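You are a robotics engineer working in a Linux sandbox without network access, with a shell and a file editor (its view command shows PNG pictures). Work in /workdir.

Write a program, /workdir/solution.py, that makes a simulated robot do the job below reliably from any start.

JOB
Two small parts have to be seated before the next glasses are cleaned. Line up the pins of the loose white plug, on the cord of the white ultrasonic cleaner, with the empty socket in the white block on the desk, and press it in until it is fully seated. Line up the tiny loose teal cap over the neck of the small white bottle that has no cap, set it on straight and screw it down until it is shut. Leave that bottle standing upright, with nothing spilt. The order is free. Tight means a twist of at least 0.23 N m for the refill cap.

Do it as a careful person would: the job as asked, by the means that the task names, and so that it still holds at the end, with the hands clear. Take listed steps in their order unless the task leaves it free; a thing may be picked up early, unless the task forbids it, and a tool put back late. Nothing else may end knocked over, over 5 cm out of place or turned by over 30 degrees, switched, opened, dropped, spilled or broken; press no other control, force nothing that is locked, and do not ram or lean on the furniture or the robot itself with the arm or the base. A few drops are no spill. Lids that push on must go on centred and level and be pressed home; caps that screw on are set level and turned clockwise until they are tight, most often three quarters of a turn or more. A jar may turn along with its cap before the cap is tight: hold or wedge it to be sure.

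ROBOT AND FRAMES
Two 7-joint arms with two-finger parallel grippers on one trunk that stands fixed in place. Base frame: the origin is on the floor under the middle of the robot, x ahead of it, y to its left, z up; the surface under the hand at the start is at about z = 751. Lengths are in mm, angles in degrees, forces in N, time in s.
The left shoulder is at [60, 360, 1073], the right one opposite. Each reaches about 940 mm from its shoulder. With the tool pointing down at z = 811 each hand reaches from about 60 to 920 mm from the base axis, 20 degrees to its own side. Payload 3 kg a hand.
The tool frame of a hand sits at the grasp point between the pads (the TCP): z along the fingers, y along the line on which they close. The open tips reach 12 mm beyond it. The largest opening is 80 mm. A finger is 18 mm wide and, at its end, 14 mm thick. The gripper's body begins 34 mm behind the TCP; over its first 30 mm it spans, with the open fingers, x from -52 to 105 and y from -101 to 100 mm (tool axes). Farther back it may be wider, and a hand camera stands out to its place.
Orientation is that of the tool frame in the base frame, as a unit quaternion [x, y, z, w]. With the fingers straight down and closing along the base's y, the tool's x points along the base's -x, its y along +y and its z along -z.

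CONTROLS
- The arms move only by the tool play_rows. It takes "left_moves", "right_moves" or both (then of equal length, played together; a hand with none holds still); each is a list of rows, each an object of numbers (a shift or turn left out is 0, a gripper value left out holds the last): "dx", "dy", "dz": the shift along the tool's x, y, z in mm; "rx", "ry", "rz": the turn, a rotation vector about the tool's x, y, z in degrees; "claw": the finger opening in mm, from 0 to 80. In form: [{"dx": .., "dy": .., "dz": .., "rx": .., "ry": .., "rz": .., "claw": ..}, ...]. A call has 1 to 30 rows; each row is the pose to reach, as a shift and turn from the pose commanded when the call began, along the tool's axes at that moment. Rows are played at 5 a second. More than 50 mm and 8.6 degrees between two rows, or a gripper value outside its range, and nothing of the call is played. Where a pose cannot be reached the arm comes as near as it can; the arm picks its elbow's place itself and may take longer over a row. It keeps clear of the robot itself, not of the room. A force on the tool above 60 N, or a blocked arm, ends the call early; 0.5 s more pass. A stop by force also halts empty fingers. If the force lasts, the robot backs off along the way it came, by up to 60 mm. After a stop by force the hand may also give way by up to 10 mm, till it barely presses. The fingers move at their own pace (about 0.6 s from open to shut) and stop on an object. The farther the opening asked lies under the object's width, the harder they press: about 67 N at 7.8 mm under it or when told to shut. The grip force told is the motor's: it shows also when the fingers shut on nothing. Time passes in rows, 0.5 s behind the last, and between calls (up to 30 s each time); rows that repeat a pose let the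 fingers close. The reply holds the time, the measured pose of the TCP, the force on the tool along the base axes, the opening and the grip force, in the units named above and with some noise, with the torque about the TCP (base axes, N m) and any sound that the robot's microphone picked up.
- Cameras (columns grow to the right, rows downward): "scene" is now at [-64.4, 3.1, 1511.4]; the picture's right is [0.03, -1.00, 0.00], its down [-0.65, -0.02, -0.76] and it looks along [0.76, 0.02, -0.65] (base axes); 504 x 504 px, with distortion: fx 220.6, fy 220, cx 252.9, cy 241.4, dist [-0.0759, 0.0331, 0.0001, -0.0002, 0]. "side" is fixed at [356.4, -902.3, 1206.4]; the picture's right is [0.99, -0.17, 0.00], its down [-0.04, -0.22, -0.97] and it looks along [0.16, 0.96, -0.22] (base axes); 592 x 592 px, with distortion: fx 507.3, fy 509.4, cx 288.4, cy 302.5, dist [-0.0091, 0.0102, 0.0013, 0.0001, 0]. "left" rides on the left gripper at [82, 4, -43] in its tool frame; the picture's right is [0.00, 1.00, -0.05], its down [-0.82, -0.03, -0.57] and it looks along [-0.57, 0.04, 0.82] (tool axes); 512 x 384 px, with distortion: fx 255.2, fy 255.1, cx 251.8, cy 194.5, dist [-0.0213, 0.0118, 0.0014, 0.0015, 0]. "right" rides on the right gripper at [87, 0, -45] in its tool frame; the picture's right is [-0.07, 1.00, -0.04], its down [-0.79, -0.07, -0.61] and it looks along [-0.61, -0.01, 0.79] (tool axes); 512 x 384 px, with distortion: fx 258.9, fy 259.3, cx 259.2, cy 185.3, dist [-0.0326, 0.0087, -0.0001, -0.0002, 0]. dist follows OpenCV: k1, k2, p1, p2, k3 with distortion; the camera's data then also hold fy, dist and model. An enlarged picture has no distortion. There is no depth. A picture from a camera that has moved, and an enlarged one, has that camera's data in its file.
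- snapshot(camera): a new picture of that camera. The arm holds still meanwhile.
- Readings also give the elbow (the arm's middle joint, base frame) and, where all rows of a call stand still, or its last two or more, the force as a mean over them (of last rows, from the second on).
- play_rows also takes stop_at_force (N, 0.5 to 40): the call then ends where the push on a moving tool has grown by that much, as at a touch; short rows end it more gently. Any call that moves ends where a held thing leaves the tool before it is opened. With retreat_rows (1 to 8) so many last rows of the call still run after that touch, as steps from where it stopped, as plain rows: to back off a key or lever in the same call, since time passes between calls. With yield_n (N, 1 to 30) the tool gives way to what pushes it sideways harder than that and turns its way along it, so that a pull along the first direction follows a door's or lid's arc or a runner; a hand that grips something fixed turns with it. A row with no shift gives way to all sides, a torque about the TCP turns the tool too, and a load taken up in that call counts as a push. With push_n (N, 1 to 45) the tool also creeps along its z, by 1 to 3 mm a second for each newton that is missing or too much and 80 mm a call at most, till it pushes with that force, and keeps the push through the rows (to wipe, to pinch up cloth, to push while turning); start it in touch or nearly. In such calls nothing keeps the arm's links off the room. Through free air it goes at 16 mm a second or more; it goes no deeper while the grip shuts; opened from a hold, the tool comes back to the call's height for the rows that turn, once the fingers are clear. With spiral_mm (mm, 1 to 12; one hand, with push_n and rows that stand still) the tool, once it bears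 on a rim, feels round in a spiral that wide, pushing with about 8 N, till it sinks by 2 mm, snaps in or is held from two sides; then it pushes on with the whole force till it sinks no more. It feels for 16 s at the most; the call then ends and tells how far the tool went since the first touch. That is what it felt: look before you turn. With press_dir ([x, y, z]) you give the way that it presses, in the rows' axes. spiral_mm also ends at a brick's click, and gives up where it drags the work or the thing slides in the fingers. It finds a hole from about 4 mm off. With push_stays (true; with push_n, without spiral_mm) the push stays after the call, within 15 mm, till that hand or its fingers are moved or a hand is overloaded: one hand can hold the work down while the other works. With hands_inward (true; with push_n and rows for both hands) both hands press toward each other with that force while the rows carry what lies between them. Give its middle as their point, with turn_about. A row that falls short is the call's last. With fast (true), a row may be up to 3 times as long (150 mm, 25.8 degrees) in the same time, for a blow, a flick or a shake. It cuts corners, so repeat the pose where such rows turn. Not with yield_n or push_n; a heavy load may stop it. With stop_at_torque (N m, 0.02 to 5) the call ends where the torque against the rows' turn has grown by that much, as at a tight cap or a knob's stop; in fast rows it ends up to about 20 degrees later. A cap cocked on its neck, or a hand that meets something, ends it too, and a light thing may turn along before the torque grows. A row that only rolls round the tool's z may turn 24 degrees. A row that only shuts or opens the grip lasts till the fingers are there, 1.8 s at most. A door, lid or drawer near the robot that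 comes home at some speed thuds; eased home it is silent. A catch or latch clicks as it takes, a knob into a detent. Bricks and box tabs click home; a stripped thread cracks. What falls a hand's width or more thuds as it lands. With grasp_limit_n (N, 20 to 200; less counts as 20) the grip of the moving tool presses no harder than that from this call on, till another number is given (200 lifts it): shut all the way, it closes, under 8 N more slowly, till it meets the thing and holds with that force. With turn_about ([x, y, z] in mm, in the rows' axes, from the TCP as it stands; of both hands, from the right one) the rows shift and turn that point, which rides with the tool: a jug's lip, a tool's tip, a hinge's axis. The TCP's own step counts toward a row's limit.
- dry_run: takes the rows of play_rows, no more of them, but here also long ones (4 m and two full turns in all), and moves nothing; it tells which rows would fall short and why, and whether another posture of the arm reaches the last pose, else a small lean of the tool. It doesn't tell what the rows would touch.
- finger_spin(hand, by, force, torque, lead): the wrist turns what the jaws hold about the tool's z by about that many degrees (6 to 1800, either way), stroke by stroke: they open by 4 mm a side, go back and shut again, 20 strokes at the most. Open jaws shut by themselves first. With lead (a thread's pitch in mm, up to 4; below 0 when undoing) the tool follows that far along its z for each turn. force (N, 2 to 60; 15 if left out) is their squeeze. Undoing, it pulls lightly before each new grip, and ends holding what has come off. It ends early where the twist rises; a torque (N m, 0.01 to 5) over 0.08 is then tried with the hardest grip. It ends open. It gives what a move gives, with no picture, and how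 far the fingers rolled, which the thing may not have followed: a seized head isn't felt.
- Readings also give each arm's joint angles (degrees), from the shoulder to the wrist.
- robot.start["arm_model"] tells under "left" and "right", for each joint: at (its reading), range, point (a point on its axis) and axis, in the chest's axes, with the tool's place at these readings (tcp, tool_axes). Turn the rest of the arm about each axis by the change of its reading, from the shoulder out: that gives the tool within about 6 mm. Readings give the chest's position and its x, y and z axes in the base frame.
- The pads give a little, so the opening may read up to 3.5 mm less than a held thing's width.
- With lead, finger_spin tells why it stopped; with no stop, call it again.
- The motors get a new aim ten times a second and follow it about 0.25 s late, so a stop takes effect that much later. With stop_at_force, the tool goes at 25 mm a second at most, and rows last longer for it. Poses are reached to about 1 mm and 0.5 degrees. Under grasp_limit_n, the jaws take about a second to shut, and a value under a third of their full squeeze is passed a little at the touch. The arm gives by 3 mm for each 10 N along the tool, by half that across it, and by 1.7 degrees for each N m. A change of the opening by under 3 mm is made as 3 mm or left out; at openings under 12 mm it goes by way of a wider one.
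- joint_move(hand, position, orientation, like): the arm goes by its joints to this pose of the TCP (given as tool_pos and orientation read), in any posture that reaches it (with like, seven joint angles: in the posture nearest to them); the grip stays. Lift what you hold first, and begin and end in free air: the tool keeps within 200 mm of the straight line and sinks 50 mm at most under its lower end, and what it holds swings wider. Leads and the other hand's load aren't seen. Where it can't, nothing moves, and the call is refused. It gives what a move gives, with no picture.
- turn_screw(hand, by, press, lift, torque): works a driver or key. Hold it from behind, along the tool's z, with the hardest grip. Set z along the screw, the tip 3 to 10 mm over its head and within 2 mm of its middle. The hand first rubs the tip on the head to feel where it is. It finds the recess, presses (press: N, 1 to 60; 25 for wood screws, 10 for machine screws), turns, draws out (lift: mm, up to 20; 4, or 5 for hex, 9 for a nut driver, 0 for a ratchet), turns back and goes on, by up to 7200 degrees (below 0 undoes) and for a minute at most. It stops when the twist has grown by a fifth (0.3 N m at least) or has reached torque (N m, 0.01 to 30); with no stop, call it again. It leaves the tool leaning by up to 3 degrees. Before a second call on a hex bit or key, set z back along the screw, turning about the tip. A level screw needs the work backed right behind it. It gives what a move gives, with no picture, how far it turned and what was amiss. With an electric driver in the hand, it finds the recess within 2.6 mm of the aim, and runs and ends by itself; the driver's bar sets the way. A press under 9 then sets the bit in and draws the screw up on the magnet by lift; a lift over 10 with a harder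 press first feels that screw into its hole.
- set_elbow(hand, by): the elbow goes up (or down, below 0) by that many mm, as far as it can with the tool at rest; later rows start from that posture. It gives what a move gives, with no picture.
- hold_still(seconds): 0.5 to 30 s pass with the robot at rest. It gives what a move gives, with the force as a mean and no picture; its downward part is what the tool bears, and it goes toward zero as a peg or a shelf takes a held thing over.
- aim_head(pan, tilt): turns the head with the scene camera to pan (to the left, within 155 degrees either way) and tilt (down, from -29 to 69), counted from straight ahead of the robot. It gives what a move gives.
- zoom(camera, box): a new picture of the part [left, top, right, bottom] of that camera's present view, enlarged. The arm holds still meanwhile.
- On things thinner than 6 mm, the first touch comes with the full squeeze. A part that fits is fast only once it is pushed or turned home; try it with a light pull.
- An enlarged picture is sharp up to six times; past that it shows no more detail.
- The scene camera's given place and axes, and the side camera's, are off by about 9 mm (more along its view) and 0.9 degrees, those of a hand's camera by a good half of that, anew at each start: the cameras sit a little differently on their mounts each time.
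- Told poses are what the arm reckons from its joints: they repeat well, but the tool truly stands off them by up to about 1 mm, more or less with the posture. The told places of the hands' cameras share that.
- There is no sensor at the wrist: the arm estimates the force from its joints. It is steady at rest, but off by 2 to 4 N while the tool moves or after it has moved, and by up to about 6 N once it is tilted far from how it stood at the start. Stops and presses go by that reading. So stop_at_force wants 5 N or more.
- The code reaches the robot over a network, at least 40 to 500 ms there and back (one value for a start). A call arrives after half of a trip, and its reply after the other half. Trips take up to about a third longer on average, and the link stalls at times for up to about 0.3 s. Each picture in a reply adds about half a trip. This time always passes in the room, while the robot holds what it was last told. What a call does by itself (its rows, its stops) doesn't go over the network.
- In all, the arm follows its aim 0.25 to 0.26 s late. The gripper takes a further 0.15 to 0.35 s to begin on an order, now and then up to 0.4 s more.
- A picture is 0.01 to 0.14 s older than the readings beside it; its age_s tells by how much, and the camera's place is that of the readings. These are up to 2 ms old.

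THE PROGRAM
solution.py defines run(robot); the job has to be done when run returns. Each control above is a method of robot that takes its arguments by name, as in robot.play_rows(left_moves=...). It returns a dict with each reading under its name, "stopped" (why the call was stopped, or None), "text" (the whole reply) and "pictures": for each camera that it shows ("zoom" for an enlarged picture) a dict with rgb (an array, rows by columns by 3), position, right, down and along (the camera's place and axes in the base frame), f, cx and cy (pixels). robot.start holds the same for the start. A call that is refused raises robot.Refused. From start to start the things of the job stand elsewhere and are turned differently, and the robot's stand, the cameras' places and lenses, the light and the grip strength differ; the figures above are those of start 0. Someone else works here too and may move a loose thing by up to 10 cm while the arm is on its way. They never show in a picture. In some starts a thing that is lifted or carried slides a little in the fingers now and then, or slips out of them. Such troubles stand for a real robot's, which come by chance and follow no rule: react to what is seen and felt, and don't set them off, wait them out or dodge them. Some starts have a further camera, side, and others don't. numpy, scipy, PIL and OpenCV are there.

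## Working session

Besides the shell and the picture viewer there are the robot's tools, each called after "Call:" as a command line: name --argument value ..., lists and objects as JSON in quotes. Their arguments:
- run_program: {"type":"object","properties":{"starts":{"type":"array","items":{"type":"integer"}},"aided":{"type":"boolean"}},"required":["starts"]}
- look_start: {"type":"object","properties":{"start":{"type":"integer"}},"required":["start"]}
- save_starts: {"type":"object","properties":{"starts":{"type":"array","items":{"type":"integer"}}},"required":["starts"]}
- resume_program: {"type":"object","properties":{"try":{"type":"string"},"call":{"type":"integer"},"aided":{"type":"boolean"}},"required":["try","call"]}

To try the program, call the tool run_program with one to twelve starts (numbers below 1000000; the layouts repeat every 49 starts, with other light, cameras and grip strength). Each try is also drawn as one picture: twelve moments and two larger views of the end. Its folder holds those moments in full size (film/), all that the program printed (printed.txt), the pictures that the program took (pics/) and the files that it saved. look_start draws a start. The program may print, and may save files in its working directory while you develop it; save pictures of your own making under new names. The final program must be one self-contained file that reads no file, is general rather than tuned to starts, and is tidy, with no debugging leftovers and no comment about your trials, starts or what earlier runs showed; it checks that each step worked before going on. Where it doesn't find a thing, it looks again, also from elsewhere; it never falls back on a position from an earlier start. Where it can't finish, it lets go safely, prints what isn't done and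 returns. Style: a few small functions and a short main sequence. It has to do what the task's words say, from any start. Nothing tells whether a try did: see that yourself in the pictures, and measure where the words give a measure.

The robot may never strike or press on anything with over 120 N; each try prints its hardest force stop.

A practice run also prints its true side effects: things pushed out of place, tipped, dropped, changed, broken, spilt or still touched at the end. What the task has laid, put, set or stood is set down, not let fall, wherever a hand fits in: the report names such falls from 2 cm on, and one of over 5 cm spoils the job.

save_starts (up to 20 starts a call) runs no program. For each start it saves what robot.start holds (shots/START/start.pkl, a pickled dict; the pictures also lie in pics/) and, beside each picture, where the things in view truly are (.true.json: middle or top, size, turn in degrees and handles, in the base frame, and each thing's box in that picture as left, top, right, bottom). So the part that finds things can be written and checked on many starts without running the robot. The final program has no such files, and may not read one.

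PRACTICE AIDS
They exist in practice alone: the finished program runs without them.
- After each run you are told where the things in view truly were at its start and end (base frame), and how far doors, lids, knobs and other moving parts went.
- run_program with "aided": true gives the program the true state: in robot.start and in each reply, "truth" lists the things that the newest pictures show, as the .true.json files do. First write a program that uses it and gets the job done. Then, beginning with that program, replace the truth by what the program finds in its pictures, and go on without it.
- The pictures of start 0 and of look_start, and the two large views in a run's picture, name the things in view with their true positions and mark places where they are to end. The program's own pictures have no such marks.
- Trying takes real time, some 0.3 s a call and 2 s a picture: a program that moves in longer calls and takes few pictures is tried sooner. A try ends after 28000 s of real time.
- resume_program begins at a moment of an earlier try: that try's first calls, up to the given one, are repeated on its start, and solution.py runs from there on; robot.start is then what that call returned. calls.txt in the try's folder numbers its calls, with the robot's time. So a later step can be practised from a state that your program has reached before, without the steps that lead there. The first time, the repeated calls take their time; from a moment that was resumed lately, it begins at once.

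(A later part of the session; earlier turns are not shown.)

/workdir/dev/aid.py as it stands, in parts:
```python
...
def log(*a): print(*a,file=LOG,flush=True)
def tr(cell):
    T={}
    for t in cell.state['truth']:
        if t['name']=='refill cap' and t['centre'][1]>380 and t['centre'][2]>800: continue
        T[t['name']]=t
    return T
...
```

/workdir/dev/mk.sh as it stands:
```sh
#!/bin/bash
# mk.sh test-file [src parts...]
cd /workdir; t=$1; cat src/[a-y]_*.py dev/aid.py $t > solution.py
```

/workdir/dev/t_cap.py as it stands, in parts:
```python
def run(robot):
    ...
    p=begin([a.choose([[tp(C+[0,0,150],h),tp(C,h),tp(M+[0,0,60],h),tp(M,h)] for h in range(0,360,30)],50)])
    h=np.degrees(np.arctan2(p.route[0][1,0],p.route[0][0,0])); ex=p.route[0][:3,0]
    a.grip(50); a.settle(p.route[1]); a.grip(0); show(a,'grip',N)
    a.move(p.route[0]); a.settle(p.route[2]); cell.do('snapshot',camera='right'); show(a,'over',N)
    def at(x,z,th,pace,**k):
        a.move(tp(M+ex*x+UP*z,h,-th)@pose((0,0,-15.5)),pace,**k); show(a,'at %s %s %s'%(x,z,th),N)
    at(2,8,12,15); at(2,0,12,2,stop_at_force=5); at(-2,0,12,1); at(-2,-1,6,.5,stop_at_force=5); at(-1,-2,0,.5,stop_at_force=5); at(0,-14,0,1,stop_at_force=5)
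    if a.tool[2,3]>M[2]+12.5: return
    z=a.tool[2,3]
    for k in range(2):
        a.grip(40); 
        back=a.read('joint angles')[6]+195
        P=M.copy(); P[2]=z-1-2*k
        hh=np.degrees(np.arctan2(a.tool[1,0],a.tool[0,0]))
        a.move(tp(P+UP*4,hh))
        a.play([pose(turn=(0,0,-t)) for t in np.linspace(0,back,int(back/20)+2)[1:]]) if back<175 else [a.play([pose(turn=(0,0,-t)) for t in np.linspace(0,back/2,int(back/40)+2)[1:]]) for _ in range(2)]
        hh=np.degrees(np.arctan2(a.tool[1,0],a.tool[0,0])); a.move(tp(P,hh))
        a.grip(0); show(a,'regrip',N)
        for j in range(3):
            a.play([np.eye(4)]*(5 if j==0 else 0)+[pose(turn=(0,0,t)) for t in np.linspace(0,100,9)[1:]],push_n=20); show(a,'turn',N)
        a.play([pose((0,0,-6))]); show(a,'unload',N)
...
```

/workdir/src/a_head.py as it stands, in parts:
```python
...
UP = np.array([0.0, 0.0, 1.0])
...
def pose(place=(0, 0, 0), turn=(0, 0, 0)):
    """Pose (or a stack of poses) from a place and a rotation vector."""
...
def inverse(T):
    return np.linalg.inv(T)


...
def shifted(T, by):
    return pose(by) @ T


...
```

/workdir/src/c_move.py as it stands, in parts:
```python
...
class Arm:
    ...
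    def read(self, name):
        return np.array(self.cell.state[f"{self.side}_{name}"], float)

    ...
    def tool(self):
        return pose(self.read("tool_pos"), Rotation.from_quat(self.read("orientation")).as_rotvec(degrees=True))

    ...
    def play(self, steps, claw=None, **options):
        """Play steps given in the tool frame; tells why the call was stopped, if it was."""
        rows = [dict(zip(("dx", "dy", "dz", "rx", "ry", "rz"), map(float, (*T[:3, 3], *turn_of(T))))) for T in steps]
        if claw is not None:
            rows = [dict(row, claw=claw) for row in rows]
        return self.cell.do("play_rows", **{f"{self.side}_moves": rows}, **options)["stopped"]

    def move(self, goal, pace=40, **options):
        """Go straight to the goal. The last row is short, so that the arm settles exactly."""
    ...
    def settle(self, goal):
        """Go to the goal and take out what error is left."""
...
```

View /tmp/a.png

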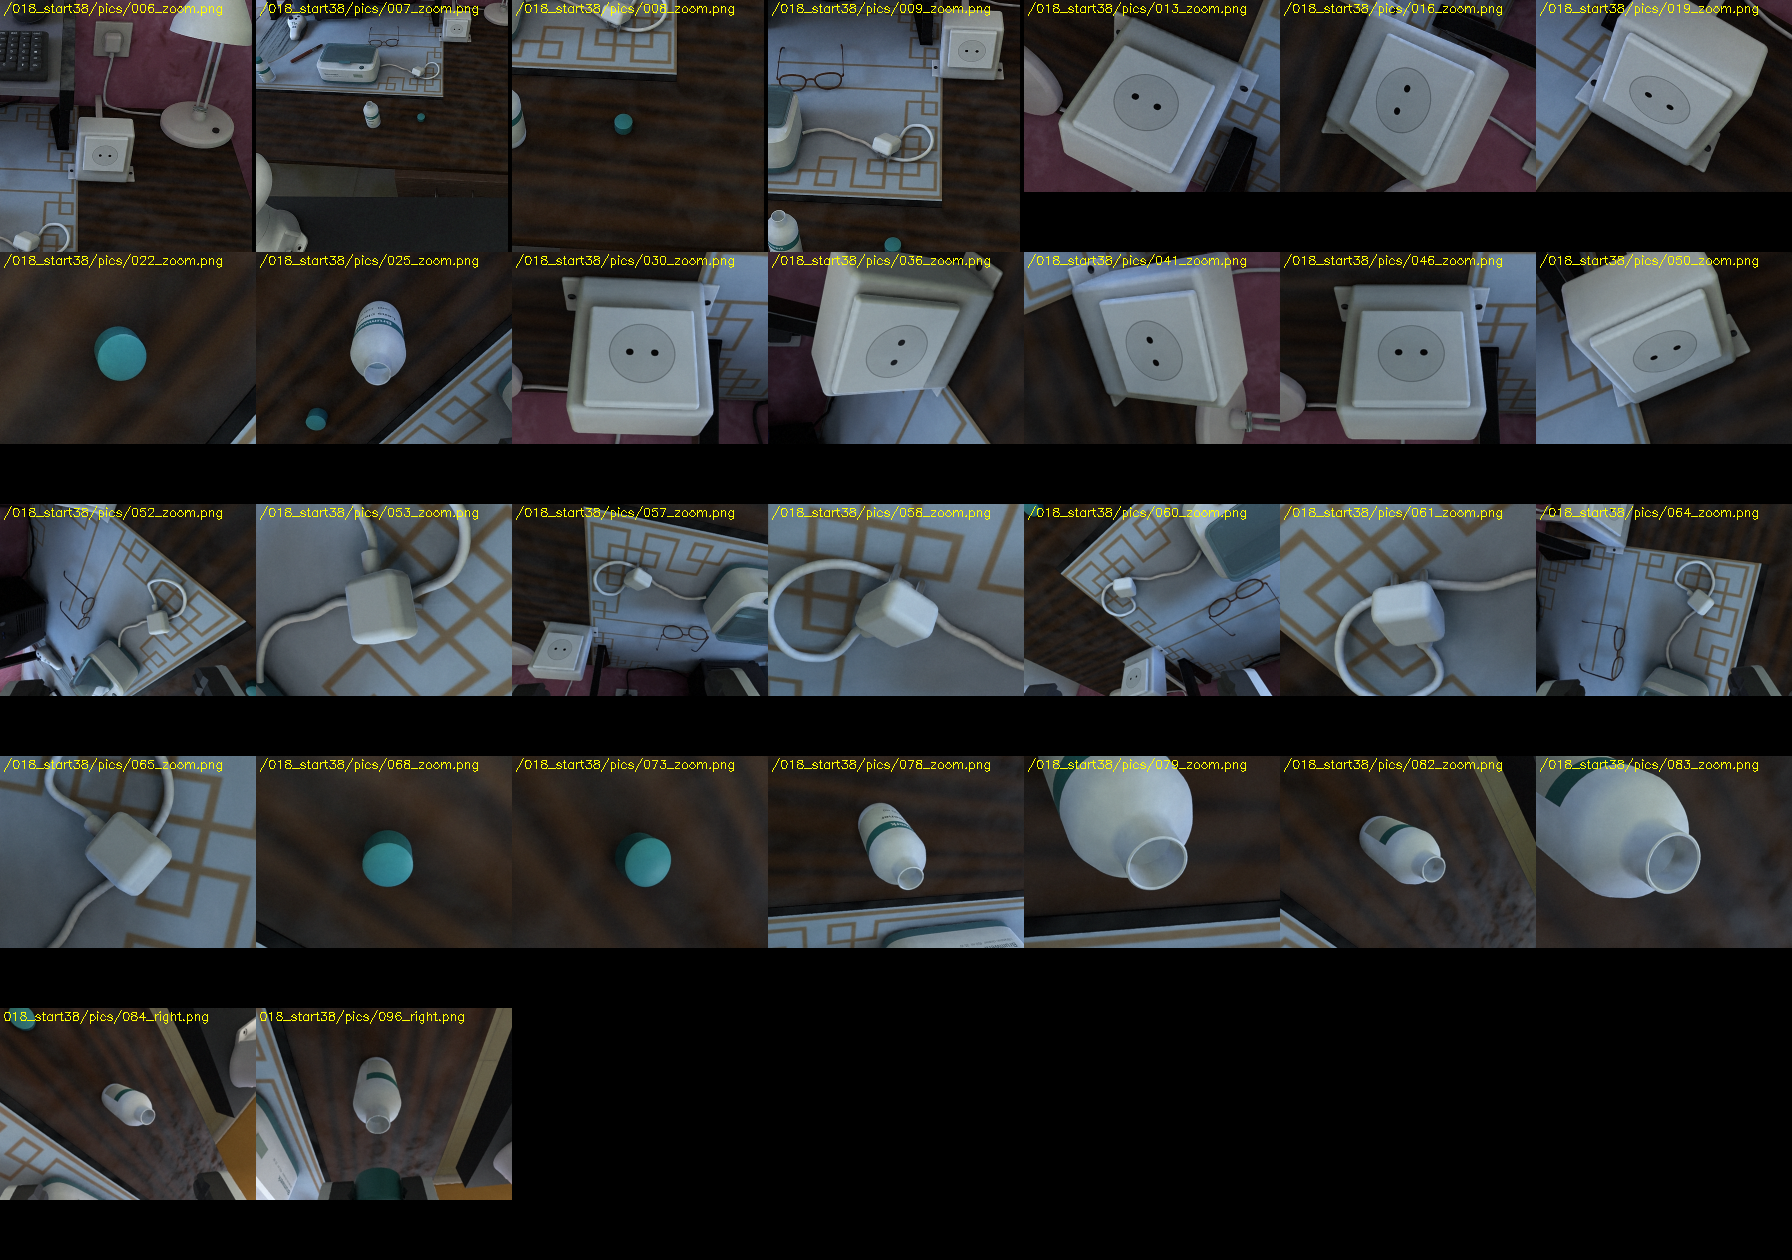

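```bash
cd /workdir && python3 - <<'E'
p='dev/t_cap.py'; s=open(p).read()
a=s.index("    def at(x,z"); b=s.index("    z=a.tool[2,3]")
s=s[:a]+'''    def hook(M):
        at=lambda x,d,th: tp(M+ex*(10.3+x)-UP*d,h,-th)@pose((-10.3,0,-15.3))
        a.settle(at(2.5,-5,18)); I=inverse(a.tool)
        st=a.play([I@at(*r) for r in ((2.5,-1,18),(2.5,2,18),(2.5,2,18),(0,2,18),(-1.5,2,18),(-2.2,2.3,12),(-2.8,2.6,6),(-3.3,3,0),(-3.3,4,0))])
        z1=a.tool[2,3]-15.3-M[2]
        a.move(at(-1,11,0),2,stop_at_force=7)
        return z1,a.tool[2,3]-15.3-M[2]
    for off in ((0,0,0),(1,0,0),(0,1,0),(-1,0,0),(0,-1,0),(0,0,1),(0,0,-1),(0,0,0)):
        a.move(shifted(a.tool,(0,0,20)),5)
        M=np.array(tr(cell)['refill bottle']['centre']); M[2]=B[2]+104
        r=hook(M+off); T=tr(cell); log('hook',off,np.round(r,1),np.array(T[N[1]]['centre'])-M,T[N[1]]['tilt'],T[N[0]]['tilt'])
    if a.tool[2,3]>M[2]+12.5: return
'''+s[b:]
s=s.replace("P=M.copy(); P[2]=z-1-2*k","P=np.array(tr(cell)[N[0]]['centre'])+[0,0,6]")
open(p,'w').write(s)
E
dev/mk.sh dev/t_cap.py
```

```text
(no output)
```

Call:
run_program --starts '[38,0,28,20]' --aided true

```text
start 38: the program crashed; ended at 246 s after 164 calls; force stops 0; side effects: none; picture: runs/019_start38/film.png
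truly, at the start (base frame, mm): ultrasonic cleaner plug middle [583.0, 19.0, 764.0], turned 60.0 degrees; socket middle [783.0, -135.0, 823.0], turned -93.0 degrees; refill bottle middle [387.0, 156.0, 795.0], turned -125.0 degrees; keyboard middle [791.0, 190.0, 1032.0], turned -91.0 degrees; cleaner lid middle [615.0, 268.0, 836.0], turned to -0.0 degrees (shut 0.0, open 98.0); cleaner start button middle [551.0, 211.0, 827.0], slid to -0.0 (shut 0.0, open 2.0); ultrasonic cleaner middle [604.0, 268.0, 785.0], turned -93.0 degrees; refill cap middle [565.0, 564.0, 844.0], turned -138.0 degrees; empty refill bottle middle [565.0, 564.0, 796.0], turned -138.0 degrees; computer mouse middle [972.0, 11.0, 1039.0], turned -110.0 degrees; lens brush middle [699.0, 467.0, 751.0], turned -42.0 degrees; ultrasonic cleaner cord middle [612.0, 25.0, 753.0]; reading glasses middle [750.0, 163.0, 765.0], turned -85.0 degrees; monitor screen middle [924.0, 576.0, 1250.0], turned to -0.0 degrees (shut 0.0, open 15.0)
truly, at the end (base frame, mm): ultrasonic cleaner plug middle [583.0, 19.0, 764.0], turned 60.0 degrees; socket middle [783.0, -135.0, 823.0], turned -93.0 degrees; refill bottle middle [391.0, 175.0, 795.0], turned 162.0 degrees; refill cap middle [391.0, 175.0, 843.0], turned -14.0 degrees; cleaner start button middle [551.0, 211.0, 827.0], slid to -0.0 (shut 0.0, open 2.0); cleaner lid middle [615.0, 268.0, 836.0], turned to -0.0 degrees (shut 0.0, open 98.0); keyboard middle [791.0, 190.0, 1032.0], turned -91.0 degrees; ultrasonic cleaner middle [604.0, 268.0, 785.0], turned -93.0 degrees; refill cap middle [565.0, 564.0, 844.0], turned -138.0 degrees; ultrasonic cleaner cord middle [612.0, 25.0, 753.0]; measuring jug middle [416.0, 663.0, 815.0], turned -93.0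 degrees
truly, parts that move: cleaner lid turns from 0 (shut) to 98 (open) degrees: -0 at the start, -0 to -0 on the way, -0 at the end; cleaner start button slides from 0 (shut) to 2 (open) mm: -0 at the start, -0 to -0 on the way, -0 at the end; monitor screen turns from 0 (shut) to 15 (open) degrees: -0 at the start, -0 to -0 on the way, -0 at the end; reading glasses right temple turns from 88 (shut) to 0 (open) degrees: 0 at the start, 0 to 0 on the way, 0 at the end; reading glasses left temple turns from 84 (shut) to 0 (open) degrees: 0 at the start, 0 to 0 on the way, 0 at the end; desk lamp switch slides from 0 (shut) to 2 (open) mm: -0 at the start, -0 to -0 on the way, -0 at the end; top pedestal drawer slides from 0 (shut) to 455 (open) mm: 0 at the start, 0 to 0 on the way, 0 at the end; middle pedestal drawer slides from 0 (shut) to 455 (open) mm: 0 at the start, 0 to 0 on the way, 0 at the end
Traceback (most recent call last):
  File "solution.py", line 447, in run
    H.grip(70); begin([p]); H.move(p.route[1],15); show(H,'H at',N); H.grip(0); show(H,'H grip',N)
                ~~~~~^^^^^
  File "solution.py", line 296, in begin
    plan.arm.travel(plan.posture)
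    ~~~~~~~~~~~~~~~^^^^^^^^^^^^^^
  File "solution.py", line 270, in travel
    self.cell.do("joint_move", hand=self.side, position=T[:3, 3].tolist(), like=Q.tolist(),
    ~~~~~~~~~~~~^^^^^^^^^^^^^^^^^^^^^^^^^^^^^^^^^^^^^^^^^^^^^^^^^^^^^^^^^^^^^^^^^^^^^^^^^^^
  File "solution.py", line 310, in do
    reply = getattr(self.robot, control)(**arguments)
  File "solution.py", line 367, in <lambda>
    def __getattr__(s,n): return lambda **k: s.note(getattr(s.r,n)(**k))
                                                    ~~~~~~~~~~~~~~^^^^^
Refused: it found no way there; nothing moved

start 0: the program ran to its end; ended at 177 s after 139 calls; force stops 0; side effects: refill/cap is still touched; picture: runs/019_start0/film.png
truly, at the start (base frame, mm): ultrasonic cleaner plug middle [597.0, -12.0, 773.0], turned -139.0 degrees; socket middle [845.0, -198.0, 831.0], turned -86.0 degrees; refill bottle middle [306.0, 183.0, 803.0], turned 168.0 degrees; cleaner lid middle [633.0, 183.0, 845.0], turned to -0.0 degrees (shut 0.0, open 98.0); keyboard middle [834.0, 110.0, 1041.0], turned -95.0 degrees; cleaner start button middle [576.0, 119.0, 835.0], slid to -0.0 (shut 0.0, open 2.0); refill cap middle [555.0, 468.0, 852.0], turned -111.0 degrees; ultrasonic cleaner middle [622.0, 183.0, 794.0], turned -86.0 degrees; ultrasonic cleaner cord middle [656.0, 1.0, 804.0]; refill cap middle [455.0, -96.0, 759.0], turned -89.0 degrees
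truly, at the end (base frame, mm): ultrasonic cleaner plug middle [597.0, -12.0, 773.0], turned -139.0 degrees; socket middle [845.0, -198.0, 831.0], turned -86.0 degrees; refill bottle middle [339.0, 190.0, 803.0], turned 168.0 degrees; refill cap middle [339.0, 190.0, 863.0], turned -89.0 degrees; cleaner start button middle [576.0, 119.0, 835.0], slid to -0.0 (shut 0.0, open 2.0); ultrasonic cleaner middle [622.0, 183.0, 794.0], turned -86.0 degrees; cleaner lid middle [633.0, 183.0, 845.0], turned to -0.0 degrees (shut 0.0, open 98.0); measuring jug middle [382.0, 492.0, 824.0], turned -65.0 degrees; refill cap middle [555.0, 468.0, 852.0], turned -111.0 degrees; empty refill bottle middle [555.0, 468.0, 805.0], turned -111.0 degrees; ultrasonic cleaner cord middle [656.0, 1.0, 804.0]; lens brush middle [687.0, 353.0, 759.0], turned -26.0 degrees; funnel middle [538.0, 571.0, 778.0], turned -81.0 degrees
truly, parts that move: cleaner lid turns from 0 (shut) to 98 (open) degrees: -0 at the start, -0 to -0 on the way, -0 at the end; cleaner start button slides from 0 (shut) to 2 (open) mm: -0 at the start, -0 to -0 on the way, -0 at the end; monitor screen turns from 0 (shut) to 15 (open) degrees: -0 at the start, -0 to -0 on the way, -0 at the end; reading glasses right temple turns from 88 (shut) to 0 (open) degrees: 0 at the start, 0 to 0 on the way, 0 at the end; reading glasses left temple turns from 84 (shut) to 0 (open) degrees: 0 at the start, 0 to 0 on the way, 0 at the end; top pedestal drawer slides from 0 (shut) to 455 (open) mm: 0 at the start, 0 to 0 on the way, 0 at the end; desk lamp switch slides from 0 (shut) to 2 (open) mm: -0 at the start, -0 to -0 on the way, -0 at the end; middle pedestal drawer slides from 0 (shut) to 455 (open) mm: 0 at the start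, 0 to 0 on the way, 0 at the end

start 28: the program crashed; ended at 270 s after 168 calls; force stops 0; side effects: none; picture: runs/019_start28/film.png
truly, at the start (base frame, mm): ultrasonic cleaner plug middle [786.0, 75.0, 760.0], turned -25.0 degrees; socket middle [921.0, -96.0, 819.0], turned -87.0 degrees; refill bottle middle [417.0, -42.0, 791.0], turned 52.0 degrees; keyboard middle [912.0, 216.0, 1028.0], turned -92.0 degrees; cleaner start button middle [659.0, 227.0, 823.0], slid to -0.0 (shut 0.0, open 2.0); cleaner lid middle [717.0, 290.0, 832.0], turned to -0.0 degrees (shut 0.0, open 98.0); monitor power button middle [993.0, 408.0, 1114.0], slid to -0.0 (shut 0.0, open 2.0); ultrasonic cleaner middle [706.0, 289.0, 781.0], turned -87.0 degrees
truly, at the end (base frame, mm): ultrasonic cleaner plug middle [786.0, 75.0, 760.0], turned -25.0 degrees; socket middle [921.0, -96.0, 819.0], turned -87.0 degrees; refill bottle middle [399.0, -44.0, 791.0], turned -8.0 degrees; cleaner start button middle [659.0, 227.0, 823.0], slid to -0.0 (shut 0.0, open 2.0); refill cap middle [399.0, -44.0, 838.0], turned 28.0 degrees; cleaner lid middle [717.0, 290.0, 832.0], turned to -0.0 degrees (shut 0.0, open 98.0); ultrasonic cleaner middle [706.0, 289.0, 781.0], turned -87.0 degrees; keyboard middle [912.0, 216.0, 1028.0], turned -92.0 degrees; ultrasonic cleaner cord middle [768.0, 59.0, 764.0]
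truly, parts that move: cleaner start button slides from 0 (shut) to 2 (open) mm: -0 at the start, -0 to -0 on the way, -0 at the end; cleaner lid turns from 0 (shut) to 98 (open) degrees: -0 at the start, -0 to -0 on the way, -0 at the end; monitor power button slides from 0 (shut) to 2 (open) mm: -0 at the start, -0 to -0 on the way, -0 at the end; reading glasses left temple turns from 84 (shut) to 0 (open) degrees: 0 at the start, 0 to 0 on the way, 0 at the end; top pedestal drawer slides from 0 (shut) to 455 (open) mm: 0 at the start, 0 to 0 on the way, 0 at the end; desk lamp switch slides from 0 (shut) to 2 (open) mm: -0 at the start, -0 to -0 on the way, -0 at the end; reading glasses right temple turns from 88 (shut) to 0 (open) degrees: 0 at the start, 0 to 0 on the way, 0 at the end; middle pedestal drawer slides from 0 (shut) to 455 (open) mm: 0 at the start, 0 to 0 on the way, 0 at the end
Traceback (most recent call last):
  File "solution.py", line 447, in run
    H.grip(70); begin([p]); H.move(p.route[1],15); show(H,'H at',N); H.grip(0); show(H,'H grip',N)
                ~~~~~^^^^^
  File "solution.py", line 296, in begin
    plan.arm.travel(plan.posture)
    ~~~~~~~~~~~~~~~^^^^^^^^^^^^^^
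  File "solution.py", line 270, in travel
    self.cell.do("joint_move", hand=self.side, position=T[:3, 3].tolist(), like=Q.tolist(),
    ~~~~~~~~~~~~^^^^^^^^^^^^^^^^^^^^^^^^^^^^^^^^^^^^^^^^^^^^^^^^^^^^^^^^^^^^^^^^^^^^^^^^^^^
  File "solution.py", line 310, in do
    reply = getattr(self.robot, control)(**arguments)
  File "solution.py", line 367, in <lambda>
    def __getattr__(s,n): return lambda **k: s.note(getattr(s.r,n)(**k))
                                                    ~~~~~~~~~~~~~~^^^^^
Refused: it found no way there; nothing moved

start 20: the program ran to its end; ended at 331 s after 229 calls; force stops 0; side effects: none; picture: runs/019_start20/film.png
truly, at the start (base frame, mm): ultrasonic cleaner plug middle [671.0, -83.0, 771.0], turned 159.0 degrees; socket middle [900.0, -235.0, 828.0], turned -94.0 degrees; refill bottle middle [485.0, 1.0, 800.0], turned -146.0 degrees; cleaner start button middle [675.0, 115.0, 832.0], slid to -0.0 (shut 0.0, open 2.0); cleaner lid middle [740.0, 171.0, 842.0], turned to -0.0 degrees (shut 0.0, open 98.0); keyboard middle [927.0, 90.0, 1038.0], turned -87.0 degrees; ultrasonic cleaner middle [729.0, 172.0, 791.0], turned -94.0 degrees; ultrasonic cleaner cord middle [737.0, -43.0, 786.0]; refill cap middle [527.0, -82.0, 756.0], turned -47.0 degrees
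truly, at the end (base frame, mm): ultrasonic cleaner plug middle [671.0, -83.0, 771.0], turned 159.0 degrees; socket middle [900.0, -235.0, 828.0], turned -94.0 degrees; refill bottle middle [504.0, -8.0, 800.0], turned 156.0 degrees; refill cap middle [504.0, -8.0, 848.0], turned 73.0 degrees; ultrasonic cleaner cord middle [737.0, -43.0, 786.0]; cleaner start button middle [675.0, 115.0, 832.0], slid to -0.0 (shut 0.0, open 2.0); ultrasonic cleaner middle [729.0, 172.0, 791.0], turned -94.0 degrees; cleaner lid middle [740.0, 171.0, 842.0], turned to -0.0 degrees (shut 0.0, open 98.0); reading glasses middle [870.0, 63.0, 771.0], turned -86.0 degrees; top pedestal drawer middle [581.0, -219.0, 503.0], slid to 0.0 (shut 0.0, open 455.0); reading glasses left temple middle [959.0, 7.0, 771.0], turned to 0.0 degrees (shut 84.0, open 0.0); reading glasses right temple middle [949.0, 132.0, 771.0], turned to 0.0 degrees (shut 88.0, open 0.0); keyboard middle [927.0, 90.0, 1038.0], turned -87.0 degrees
truly, parts that move: cleaner start button slides from 0 (shut) to 2 (open) mm: -0 at the start, -0 to -0 on the way, -0 at the end; cleaner lid turns from 0 (shut) to 98 (open) degrees: -0 at the start, -0 to -0 on the way, -0 at the end; reading glasses left temple turns from 84 (shut) to 0 (open) degrees: 0 at the start, 0 to 0 on the way, 0 at the end; reading glasses right temple turns from 88 (shut) to 0 (open) degrees: 0 at the start, 0 to 0 on the way, 0 at the end; computer power button slides from 0 (shut) to 2 (open) mm: -0 at the start, -0 to -0 on the way, -0 at the end; top pedestal drawer slides from 0 (shut) to 455 (open) mm: 0 at the start, 0 to 0 on the way, 0 at the end; desk lamp switch slides from 0 (shut) to 2 (open) mm: -0 at the start, -0 to -0 on the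 way, -0 at the end; middle pedestal drawer slides from 0 (shut) to 455 (open) mm: 0 at the start, 0 to 0 on the way, 0 at the end
```

```bash
cd /workdir && for d in runs/019*; do echo $d; sed -E 's/ q \[[^]]*\]//; s/\.0([],) ])/\1/g; s/ +/ /g' $d/log.txt | cut -c1-170 | grep -E '^(hook|H grip|grip \[|open|\[\[| \[|snd)' ; done
```

```text
runs/019_start0
hook (0, 0, 0) [0.9 0.6] [ 4. 1. -52.] 0 1
hook (1, 0, 0) [0.9 0.9] [ 6. 1. -52.] 0 1
hook (0, 1, 0) [0.8 0.8] [ 3. 2. -52.] 0 0
hook (-1, 0, 0) [0.9 0.9] [ 3. 1. -52.] 0 0
hook (0, -1, 0) [0.7 0.8] [ 4. -1. -52.] 0 0
hook (0, 0, 1) [-0.1 -0.1] [ 5. 1. -52.] 0 0
hook (0, 0, -1) [1.6 1.8] [ 5. 1. -52.] 0 0
hook (0, 0, 0) [0.9 0.8] [ 4. 1. -52.] 0 0
runs/019_start20
hook (0, 0, 0) [ 0.9 -7.1] [ 3. -2. -52.] 0 0
hook (1, 0, 0) [-4.2 -7.2] [ 3. -1. -51.] 0 0
hook (0, 1, 0) [-3.9 -7.2] [ 3. 0. -52.] 0 0
hook (-1, 0, 0) [-3.4 -7. ] [ 2. -2. -52.] 0 0
hook (0, -1, 0) [-4.2 -6.8] [ 3. -1. -51.] 0 0
hook (0, 0, 1) [-4.5 -8.1] [ 1. -1. -51.] 0 0
hook (0, 0, -1) [-4.3 -6.3] [ 3. -1. -52.] 0 0
hook (0, 0, 0) [-3.8 -7.1] [ 2. 0. -52.] 0 0
 [ 0.17 0.87 0.47 -8.41]
 [ 0.94 0. -0.34 799.03]
 [ 0. 0. 0. 1. ]] [[ 0.61 0.5 0.61 505. ]
 [ 0.35 -0.87 0.35 -7. ]
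 [ 0.71 0. -0.71 853. ]
 [ 0. 0. 0. 1. ]]
H grip 248.1 [507.7, -9.1, 798.1] F [-0.7, -0.6, 0.4] T [0.35, 0.06, -0.19] gap 42.3 37.2 ([504, -7, 848], 73, 0) ([504, -7, 800], 155, 0) 
grip [ 0.24 -0.07 -0.35] 260.6 [504.3, -7.5, 853.3] F [0, 0.4, 2.1] T [-0.87, 0.29, 0.18] gap 24.1 38.3 ([504, -7, 848], 73, 0) ([504, -7, 800], 156, 0) 
[[ 0.25 0.32 0.4 0.4 0.5 0.39 0.52 0.6 0.69 0.72 0.69 0.81 0.65 0.53]
 [ -0.5 -0.68 -0.82 -0.87 -0.91 -0.98 -1.01 -1.01 -1.04 -1.01 -0.89 -0.94 -0.9 -0.83]
 [ 73. 72. 72. 71. 71. 71. 71. 71. 71. 71. 71. 71. 71. 71. ]
 [155. 155. 155. 155. 155. 155. 155. 154. 154. 154. 155. 154. 155. 155. ]
 [ 2.34 2.21 2.26 2.81 2.43 2.64 3.24 2.79 3.04 2.6 2.4 1.9 2.44 1.76]]
open [ 0.21 0.04 -0.29] 274.1 [504.4, -7.2, 853.2] F [-0.8, 1.3, 2.3] T [-0.65, 0.3, 0.04] gap 39.7 0 ([504, -7, 848], 73, 0) ([504, -7, 800], 155, 0) 
grip [ 0.25 0.12 -0.3 ] 277.7 [505.1, -7.2, 852.6] F [0.3, 0.7, 2.7] T [-0.53, 0.44, 0.19] gap 24.1 37.9 ([504, -8, 848], 73, 0) ([504, -8, 800], 156, 0) 
[[ 0.5 0.61 0.6 0.61 0.65 0.6 0.51 0.52 0.39 0.4 0.31 0.34 0.31 0.23]
 [ -0.59 -0.67 -0.71 -0.68 -0.78 -0.74 -0.71 -0.65 -0.68 -0.82 -0.75 -0.9 -0.73 -0.72]
 [ 72. 72. 71. 71. 71. 71. 71. 71. 72. 72. 72. 72. 72. 72. ]
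 [155. 155. 155. 154. 154. 154. 155. 155. 155. 155. 155. 155. 155. 155. ]
 [ 1.19 1.34 0.64 2.01 1.64 0.65 1.83 1.45 1.29 1.32 1.13 1.66 1.97 2.03]]
open [ 0.28 0. -0.4 ] 299.8 [505.2, -7.1, 853.3] F [0.1, 2.4, 3.3] T [-0.52, 0.67, 0.06] gap 40.3 0.1 ([504, -8, 848], 73, 0) ([504, -8, 801], 155, 0) 
grip [ 0.29 0.04 -0.39] 303.9 [504.9, -7, 853] F [0.9, 0.9, 2.7] T [-0.63, 0.43, 0.06] gap 24.1 38 ([504, -7, 848], 73, 0) ([504, -7, 800], 156, 0) 
[[ 0.41 0.55 0.61 0.48 0.47 0.48 0.47 0.37 0.24 0.29 0.41 0.46 0.55 0.45]
 [ -0.71 -0.9 -0.91 -0.8 -0.73 -0.82 -0.74 -0.7 -0.65 -0.85 -0.98 -1.08 -1.18 -1.06]
 [ 72. 71. 71. 71. 72. 72. 72. 72. 73. 72. 72. 71. 71. 71. ]
 [155. 155. 155. 155. 155. 155. 155. 155. 155. 155. 155. 155. 155. 155. ]
 [ 2.09 3.91 3.55 2.67 3.08 5.01 4.24 2.91 4.02 3.37 3.62 3.38 3.06 3.35]]
open [ 0.35 0.06 -0.4 ] 323.1 [505.2, -7, 852.7] F [0.1, 1.8, 2.5] T [-0.61, 0.6, -0.04] gap 40.3 0 ([504, -7, 848], 73, 0) ([505, -7, 800], 156, 0) 
runs/019_start28
hook (0, 0, 0) [-2.8 -7.4] [ -3. -1. -52.] 0 0
hook (1, 0, 0) [-3.1 -7.5] [ -1. 0. -52.] 0 0
hook (0, 1, 0) [-4.3 -7.4] [ -2. 1. -52.] 0 0
hook (-1, 0, 0) [-3.8 -7.5] [ -3. 0. -52.] 0 0
hook (0, -1, 0) [-3.3 -7.3] [ -2. -1. -52.] 0 0
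hook (0, 0, 1) [-3.9 -8.5] [ -2. 0. -52.] 0 0
hook (0, 0, -1) [-3.9 -6.2] [ -2. 0. -52.] 0 0
hook (0, 0, 0) [-3.5 -7.3] [ -2. 0. -52.] 0 0
 [ 0.17 -0.87 0.47 -45.41]
 [ 0.94 0. -0.34 790.03]
 [ 0. 0. 0. 1. ]] [[ -0.66 -0.34 -0.66 399. ]
 [ -0.24 0.94 -0.24 -44. ]
 [ 0.71 0. -0.71 844. ]
 [ 0. 0. 0. 1. ]]
runs/019_start38
hook (0, 0, 0) [-4. -7.9] [ 1. 3. -52.] 0 0
hook (1, 0, 0) [-4.1 -8.1] [ 1. 2. -52.] 0 0
hook (0, 1, 0) [-4.5 -8.2] [ 0. 4. -52.] 0 0
hook (-1, 0, 0) [-3.9 -8. ] [ 0. 2. -52.] 0 0
hook (0, -1, 0) [-4.9 -8.3] [ 1. 1. -52.] 0 0
hook (0, 0, 1) [-4.3 -9.4] [ 1. 2. -52.] 0 0
hook (0, 0, -1) [-3.5 -7.1] [ 0. 3. -52.] 0 0
hook (0, 0, 0) [-4.8 -8.2] [ 1. 2. -52.] 0 0
 [ -0.05 -0.87 -0.5 176.49]
 [ 0.99 0. -0.1 805.31]
 [ 0. 0. 0. 1. ]] [[ -0.7 0.09 -0.7 391. ]
 [ 0.06 1. 0.06 175. ]
 [ 0.71 0. -0.71 848. ]
 [ 0. 0. 0. 1. ]]
```

```bash
cd /workdir && ls . src dev runs && cat src/a_head.py src/b_arm.py
```

```text
.:
dev
pics
runs
shots
solution.py
src
start0

dev:
aid.py
base0.py
base1.py
kin0.py
layout.py
mk.sh
mont.py
off.py
ov.py
t_cap.py
t_help.py
t_plug.py
truth.py

runs:
002_start1
005_start0
006_start0
006_start1
006_start10
006_start2
006_start33
006_start36
007_start0
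008_start0
009_start17
010_start17
011_start17
012_start38
013_start38
014_start23
014_start28
014_start33
014_start45
015_start17
016_start17
017_start38
017_start5
018_start38
019_start0
019_start20
019_start28
019_start38

src:
a_head.py
b_arm.py
c_move.py
d_view.py
"""Screw the cap on the refill bottle and plug in the ultrasonic cleaner.

Lengths are in mm and angles in degrees; a pose is a 4 x 4 matrix in the base frame.
"""
import itertools
from collections import namedtuple

import cv2
import numpy as np
from scipy.ndimage import map_coordinates
from scipy.spatial.distance import cdist
from scipy.spatial.transform import Rotation

UP = np.array([0.0, 0.0, 1.0])
RNG = np.random.default_rng(0)
SEEDS = np.array([(-a, 20, a, 110, b, 40, c) for a in (-40, 0, 40) for b in (-90, 0, 90) for c in (-130, 40)], float)

Plan = namedtuple("Plan", "worth arm route posture")


class Failed(Exception):
    """A step could not be done."""


# ---------------------------------------------------------------- geometry

def unit(v):
    return v / np.maximum(np.linalg.norm(v, axis=-1, keepdims=True), 1e-9)


def length(v):
    return np.linalg.norm(v, axis=-1)


def pose(place=(0, 0, 0), turn=(0, 0, 0)):
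    """Pose (or a stack of poses) from a place and a rotation vector."""
    place, turn = np.broadcast_arrays(np.asarray(place, float), np.asarray(turn, float))
    T = np.tile(np.eye(4), place.shape[:-1] + (1, 1))
    T[..., :3, :3] = Rotation.from_rotvec(np.radians(turn)).as_matrix()
    T[..., :3, 3] = place
    return T


def turn_of(T):
    return np.degrees(Rotation.from_matrix(T[..., :3, :3]).as_rotvec())


def inverse(T):
    return np.linalg.inv(T)


def apply(T, points):
    points = np.asarray(points, float)
    if points.ndim == 1:
        return T[..., :3, :3] @ points + T[..., :3, 3]
    return points @ np.swapaxes(T[..., :3, :3], -1, -2) + T[..., None, :3, 3]


def shifted(T, by):
    return pose(by) @ T


def tool_pose(place, heading, lean=0.0):
    """Fingers down with the camera towards heading, then the fingers swung that way by lean."""
    return pose(place, (0, 0, heading)) @ pose(turn=(0, -lean, 0)) @ pose(turn=(180, 0, 0))


def between(A, B, shares):
    """Poses on the straight way from A to B."""
    step = inverse(A) @ B
    return [A @ pose(step[..., :3, 3] * s, turn_of(step) * s) for s in shares]


# ---------------------------------------------------------------- arm model and planning

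class Kinematics:
    """One arm as a chain of joints, wrapped in spheres. Works on stacks of postures."""

    def __init__(self, model, chest, camera):
        self.zero = np.array(model["at"])
        self.low, self.high = np.array(model["range"]).T
        self.points = np.array(model["point"]) + chest
        self.axes = unit(np.array(model["axis"]))
        self.cross = np.cross(np.eye(3), self.axes[:, None])
        self.tool = pose(np.array(model["tcp"]) + chest, turn_of(np.array(model["tool_axes"]).T))
        shoulder, elbow, wrist = self.points[[1, 3, 4]]
        back = self.axes[4] * np.sign(self.axes[4] @ (elbow - wrist))
        self.links = [(2, (shoulder + elbow) / 2, 90), (2, elbow, 95)] + [
            (4, wrist + b * back + s * self.axes[5], r) for b, s, r in
            ((0, 0, 58), (0, 65, 62), (70, 88, 42), (130, 80, 42), (190, 40, 62), (250, 0, 65), (320, 0, 68))]
        self.hand = np.array(
            [(0, y, -53, 21) for y in np.linspace(-82, 82, 9)] + [(0, y, -80, 30) for y in np.linspace(-75, 75, 7)]
            + [(-38, y, z, 18) for y in (-12, 12) for z in (-54, -72)]
            + [(*apply(camera, (0, 0, -15)), 22), (60, 0, -78, 16)]
            + [(0, 88, -105, 16), (0, 0, -128, 50), (0, -62, -122, 32), (0, 0, -190, 56), (0, 0, -245, 56)])

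    def chain(self, Q):
        """The motion of each link away from the model's posture."""
        a = np.radians(Q - self.zero)[..., None, None]
        R = np.eye(3) + np.sin(a) * self.cross + (1 - np.cos(a)) * (self.cross @ self.cross)
        T = np.tile(np.eye(4), Q.shape + (1, 1))
        T[..., :3, :3] = R
        T[..., :3, 3] = self.points - np.einsum("bjkl,jl->bjk", R, self.points)
        for j in range(1, 7):
            T[:, j] = T[:, j - 1] @ T[:, j]
        return T

    def solve(self, Q, goals, steps=40):
        """Postures near Q that reach the goals, and which of them do."""
        for _ in range(steps):
            T = self.chain(Q)
            tool = T[:, 6] @ self.tool
            miss = np.c_[(goals[..., :3, 3] - tool[:, :3, 3]) / 300,
                         np.radians(turn_of(goals[..., :3, :3] @ tool[:, :3, :3].swapaxes(1, 2)))]
            axes = np.einsum("bjkl,jl->bjk", T[..., :3, :3], self.axes)
            points = np.einsum("bjkl,jl->bjk", T[..., :3, :3], self.points) + T[..., :3, 3]
            J = np.concatenate([np.cross(axes, tool[:, None, :3, 3] - points) / 300, axes], 2)
            step = np.degrees(J @ np.linalg.solve(J.swapaxes(1, 2) @ J + 1e-3 * np.eye(6), miss[..., None]))[..., 0]
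            Q = np.clip(Q + step / np.maximum(1, length(step) / 40)[:, None], self.low + 2, self.high - 2)
        return Q, length(miss) < 2e-3

    def spheres(self, Q, claw):
        """Centres and radii of the spheres. The fingertips are left out, as they go among the things."""
        T = self.chain(Q)
        hand = np.array([(0, claw / 2 + 14, -22, 13), (0, -claw / 2 - 14, -22, 13), *self.hand])
        centres = [apply(T[:, 6] @ self.tool, hand[:, :3])] + [apply(T[:, j], [c]) for j, c, _ in self.links]
        return np.concatenate(centres, 1), np.r_[hand[:, 3], [r for _, _, r in self.links]]

    def slack(self, Q):
        return np.minimum(Q - self.low, self.high - Q).min(-1)
```

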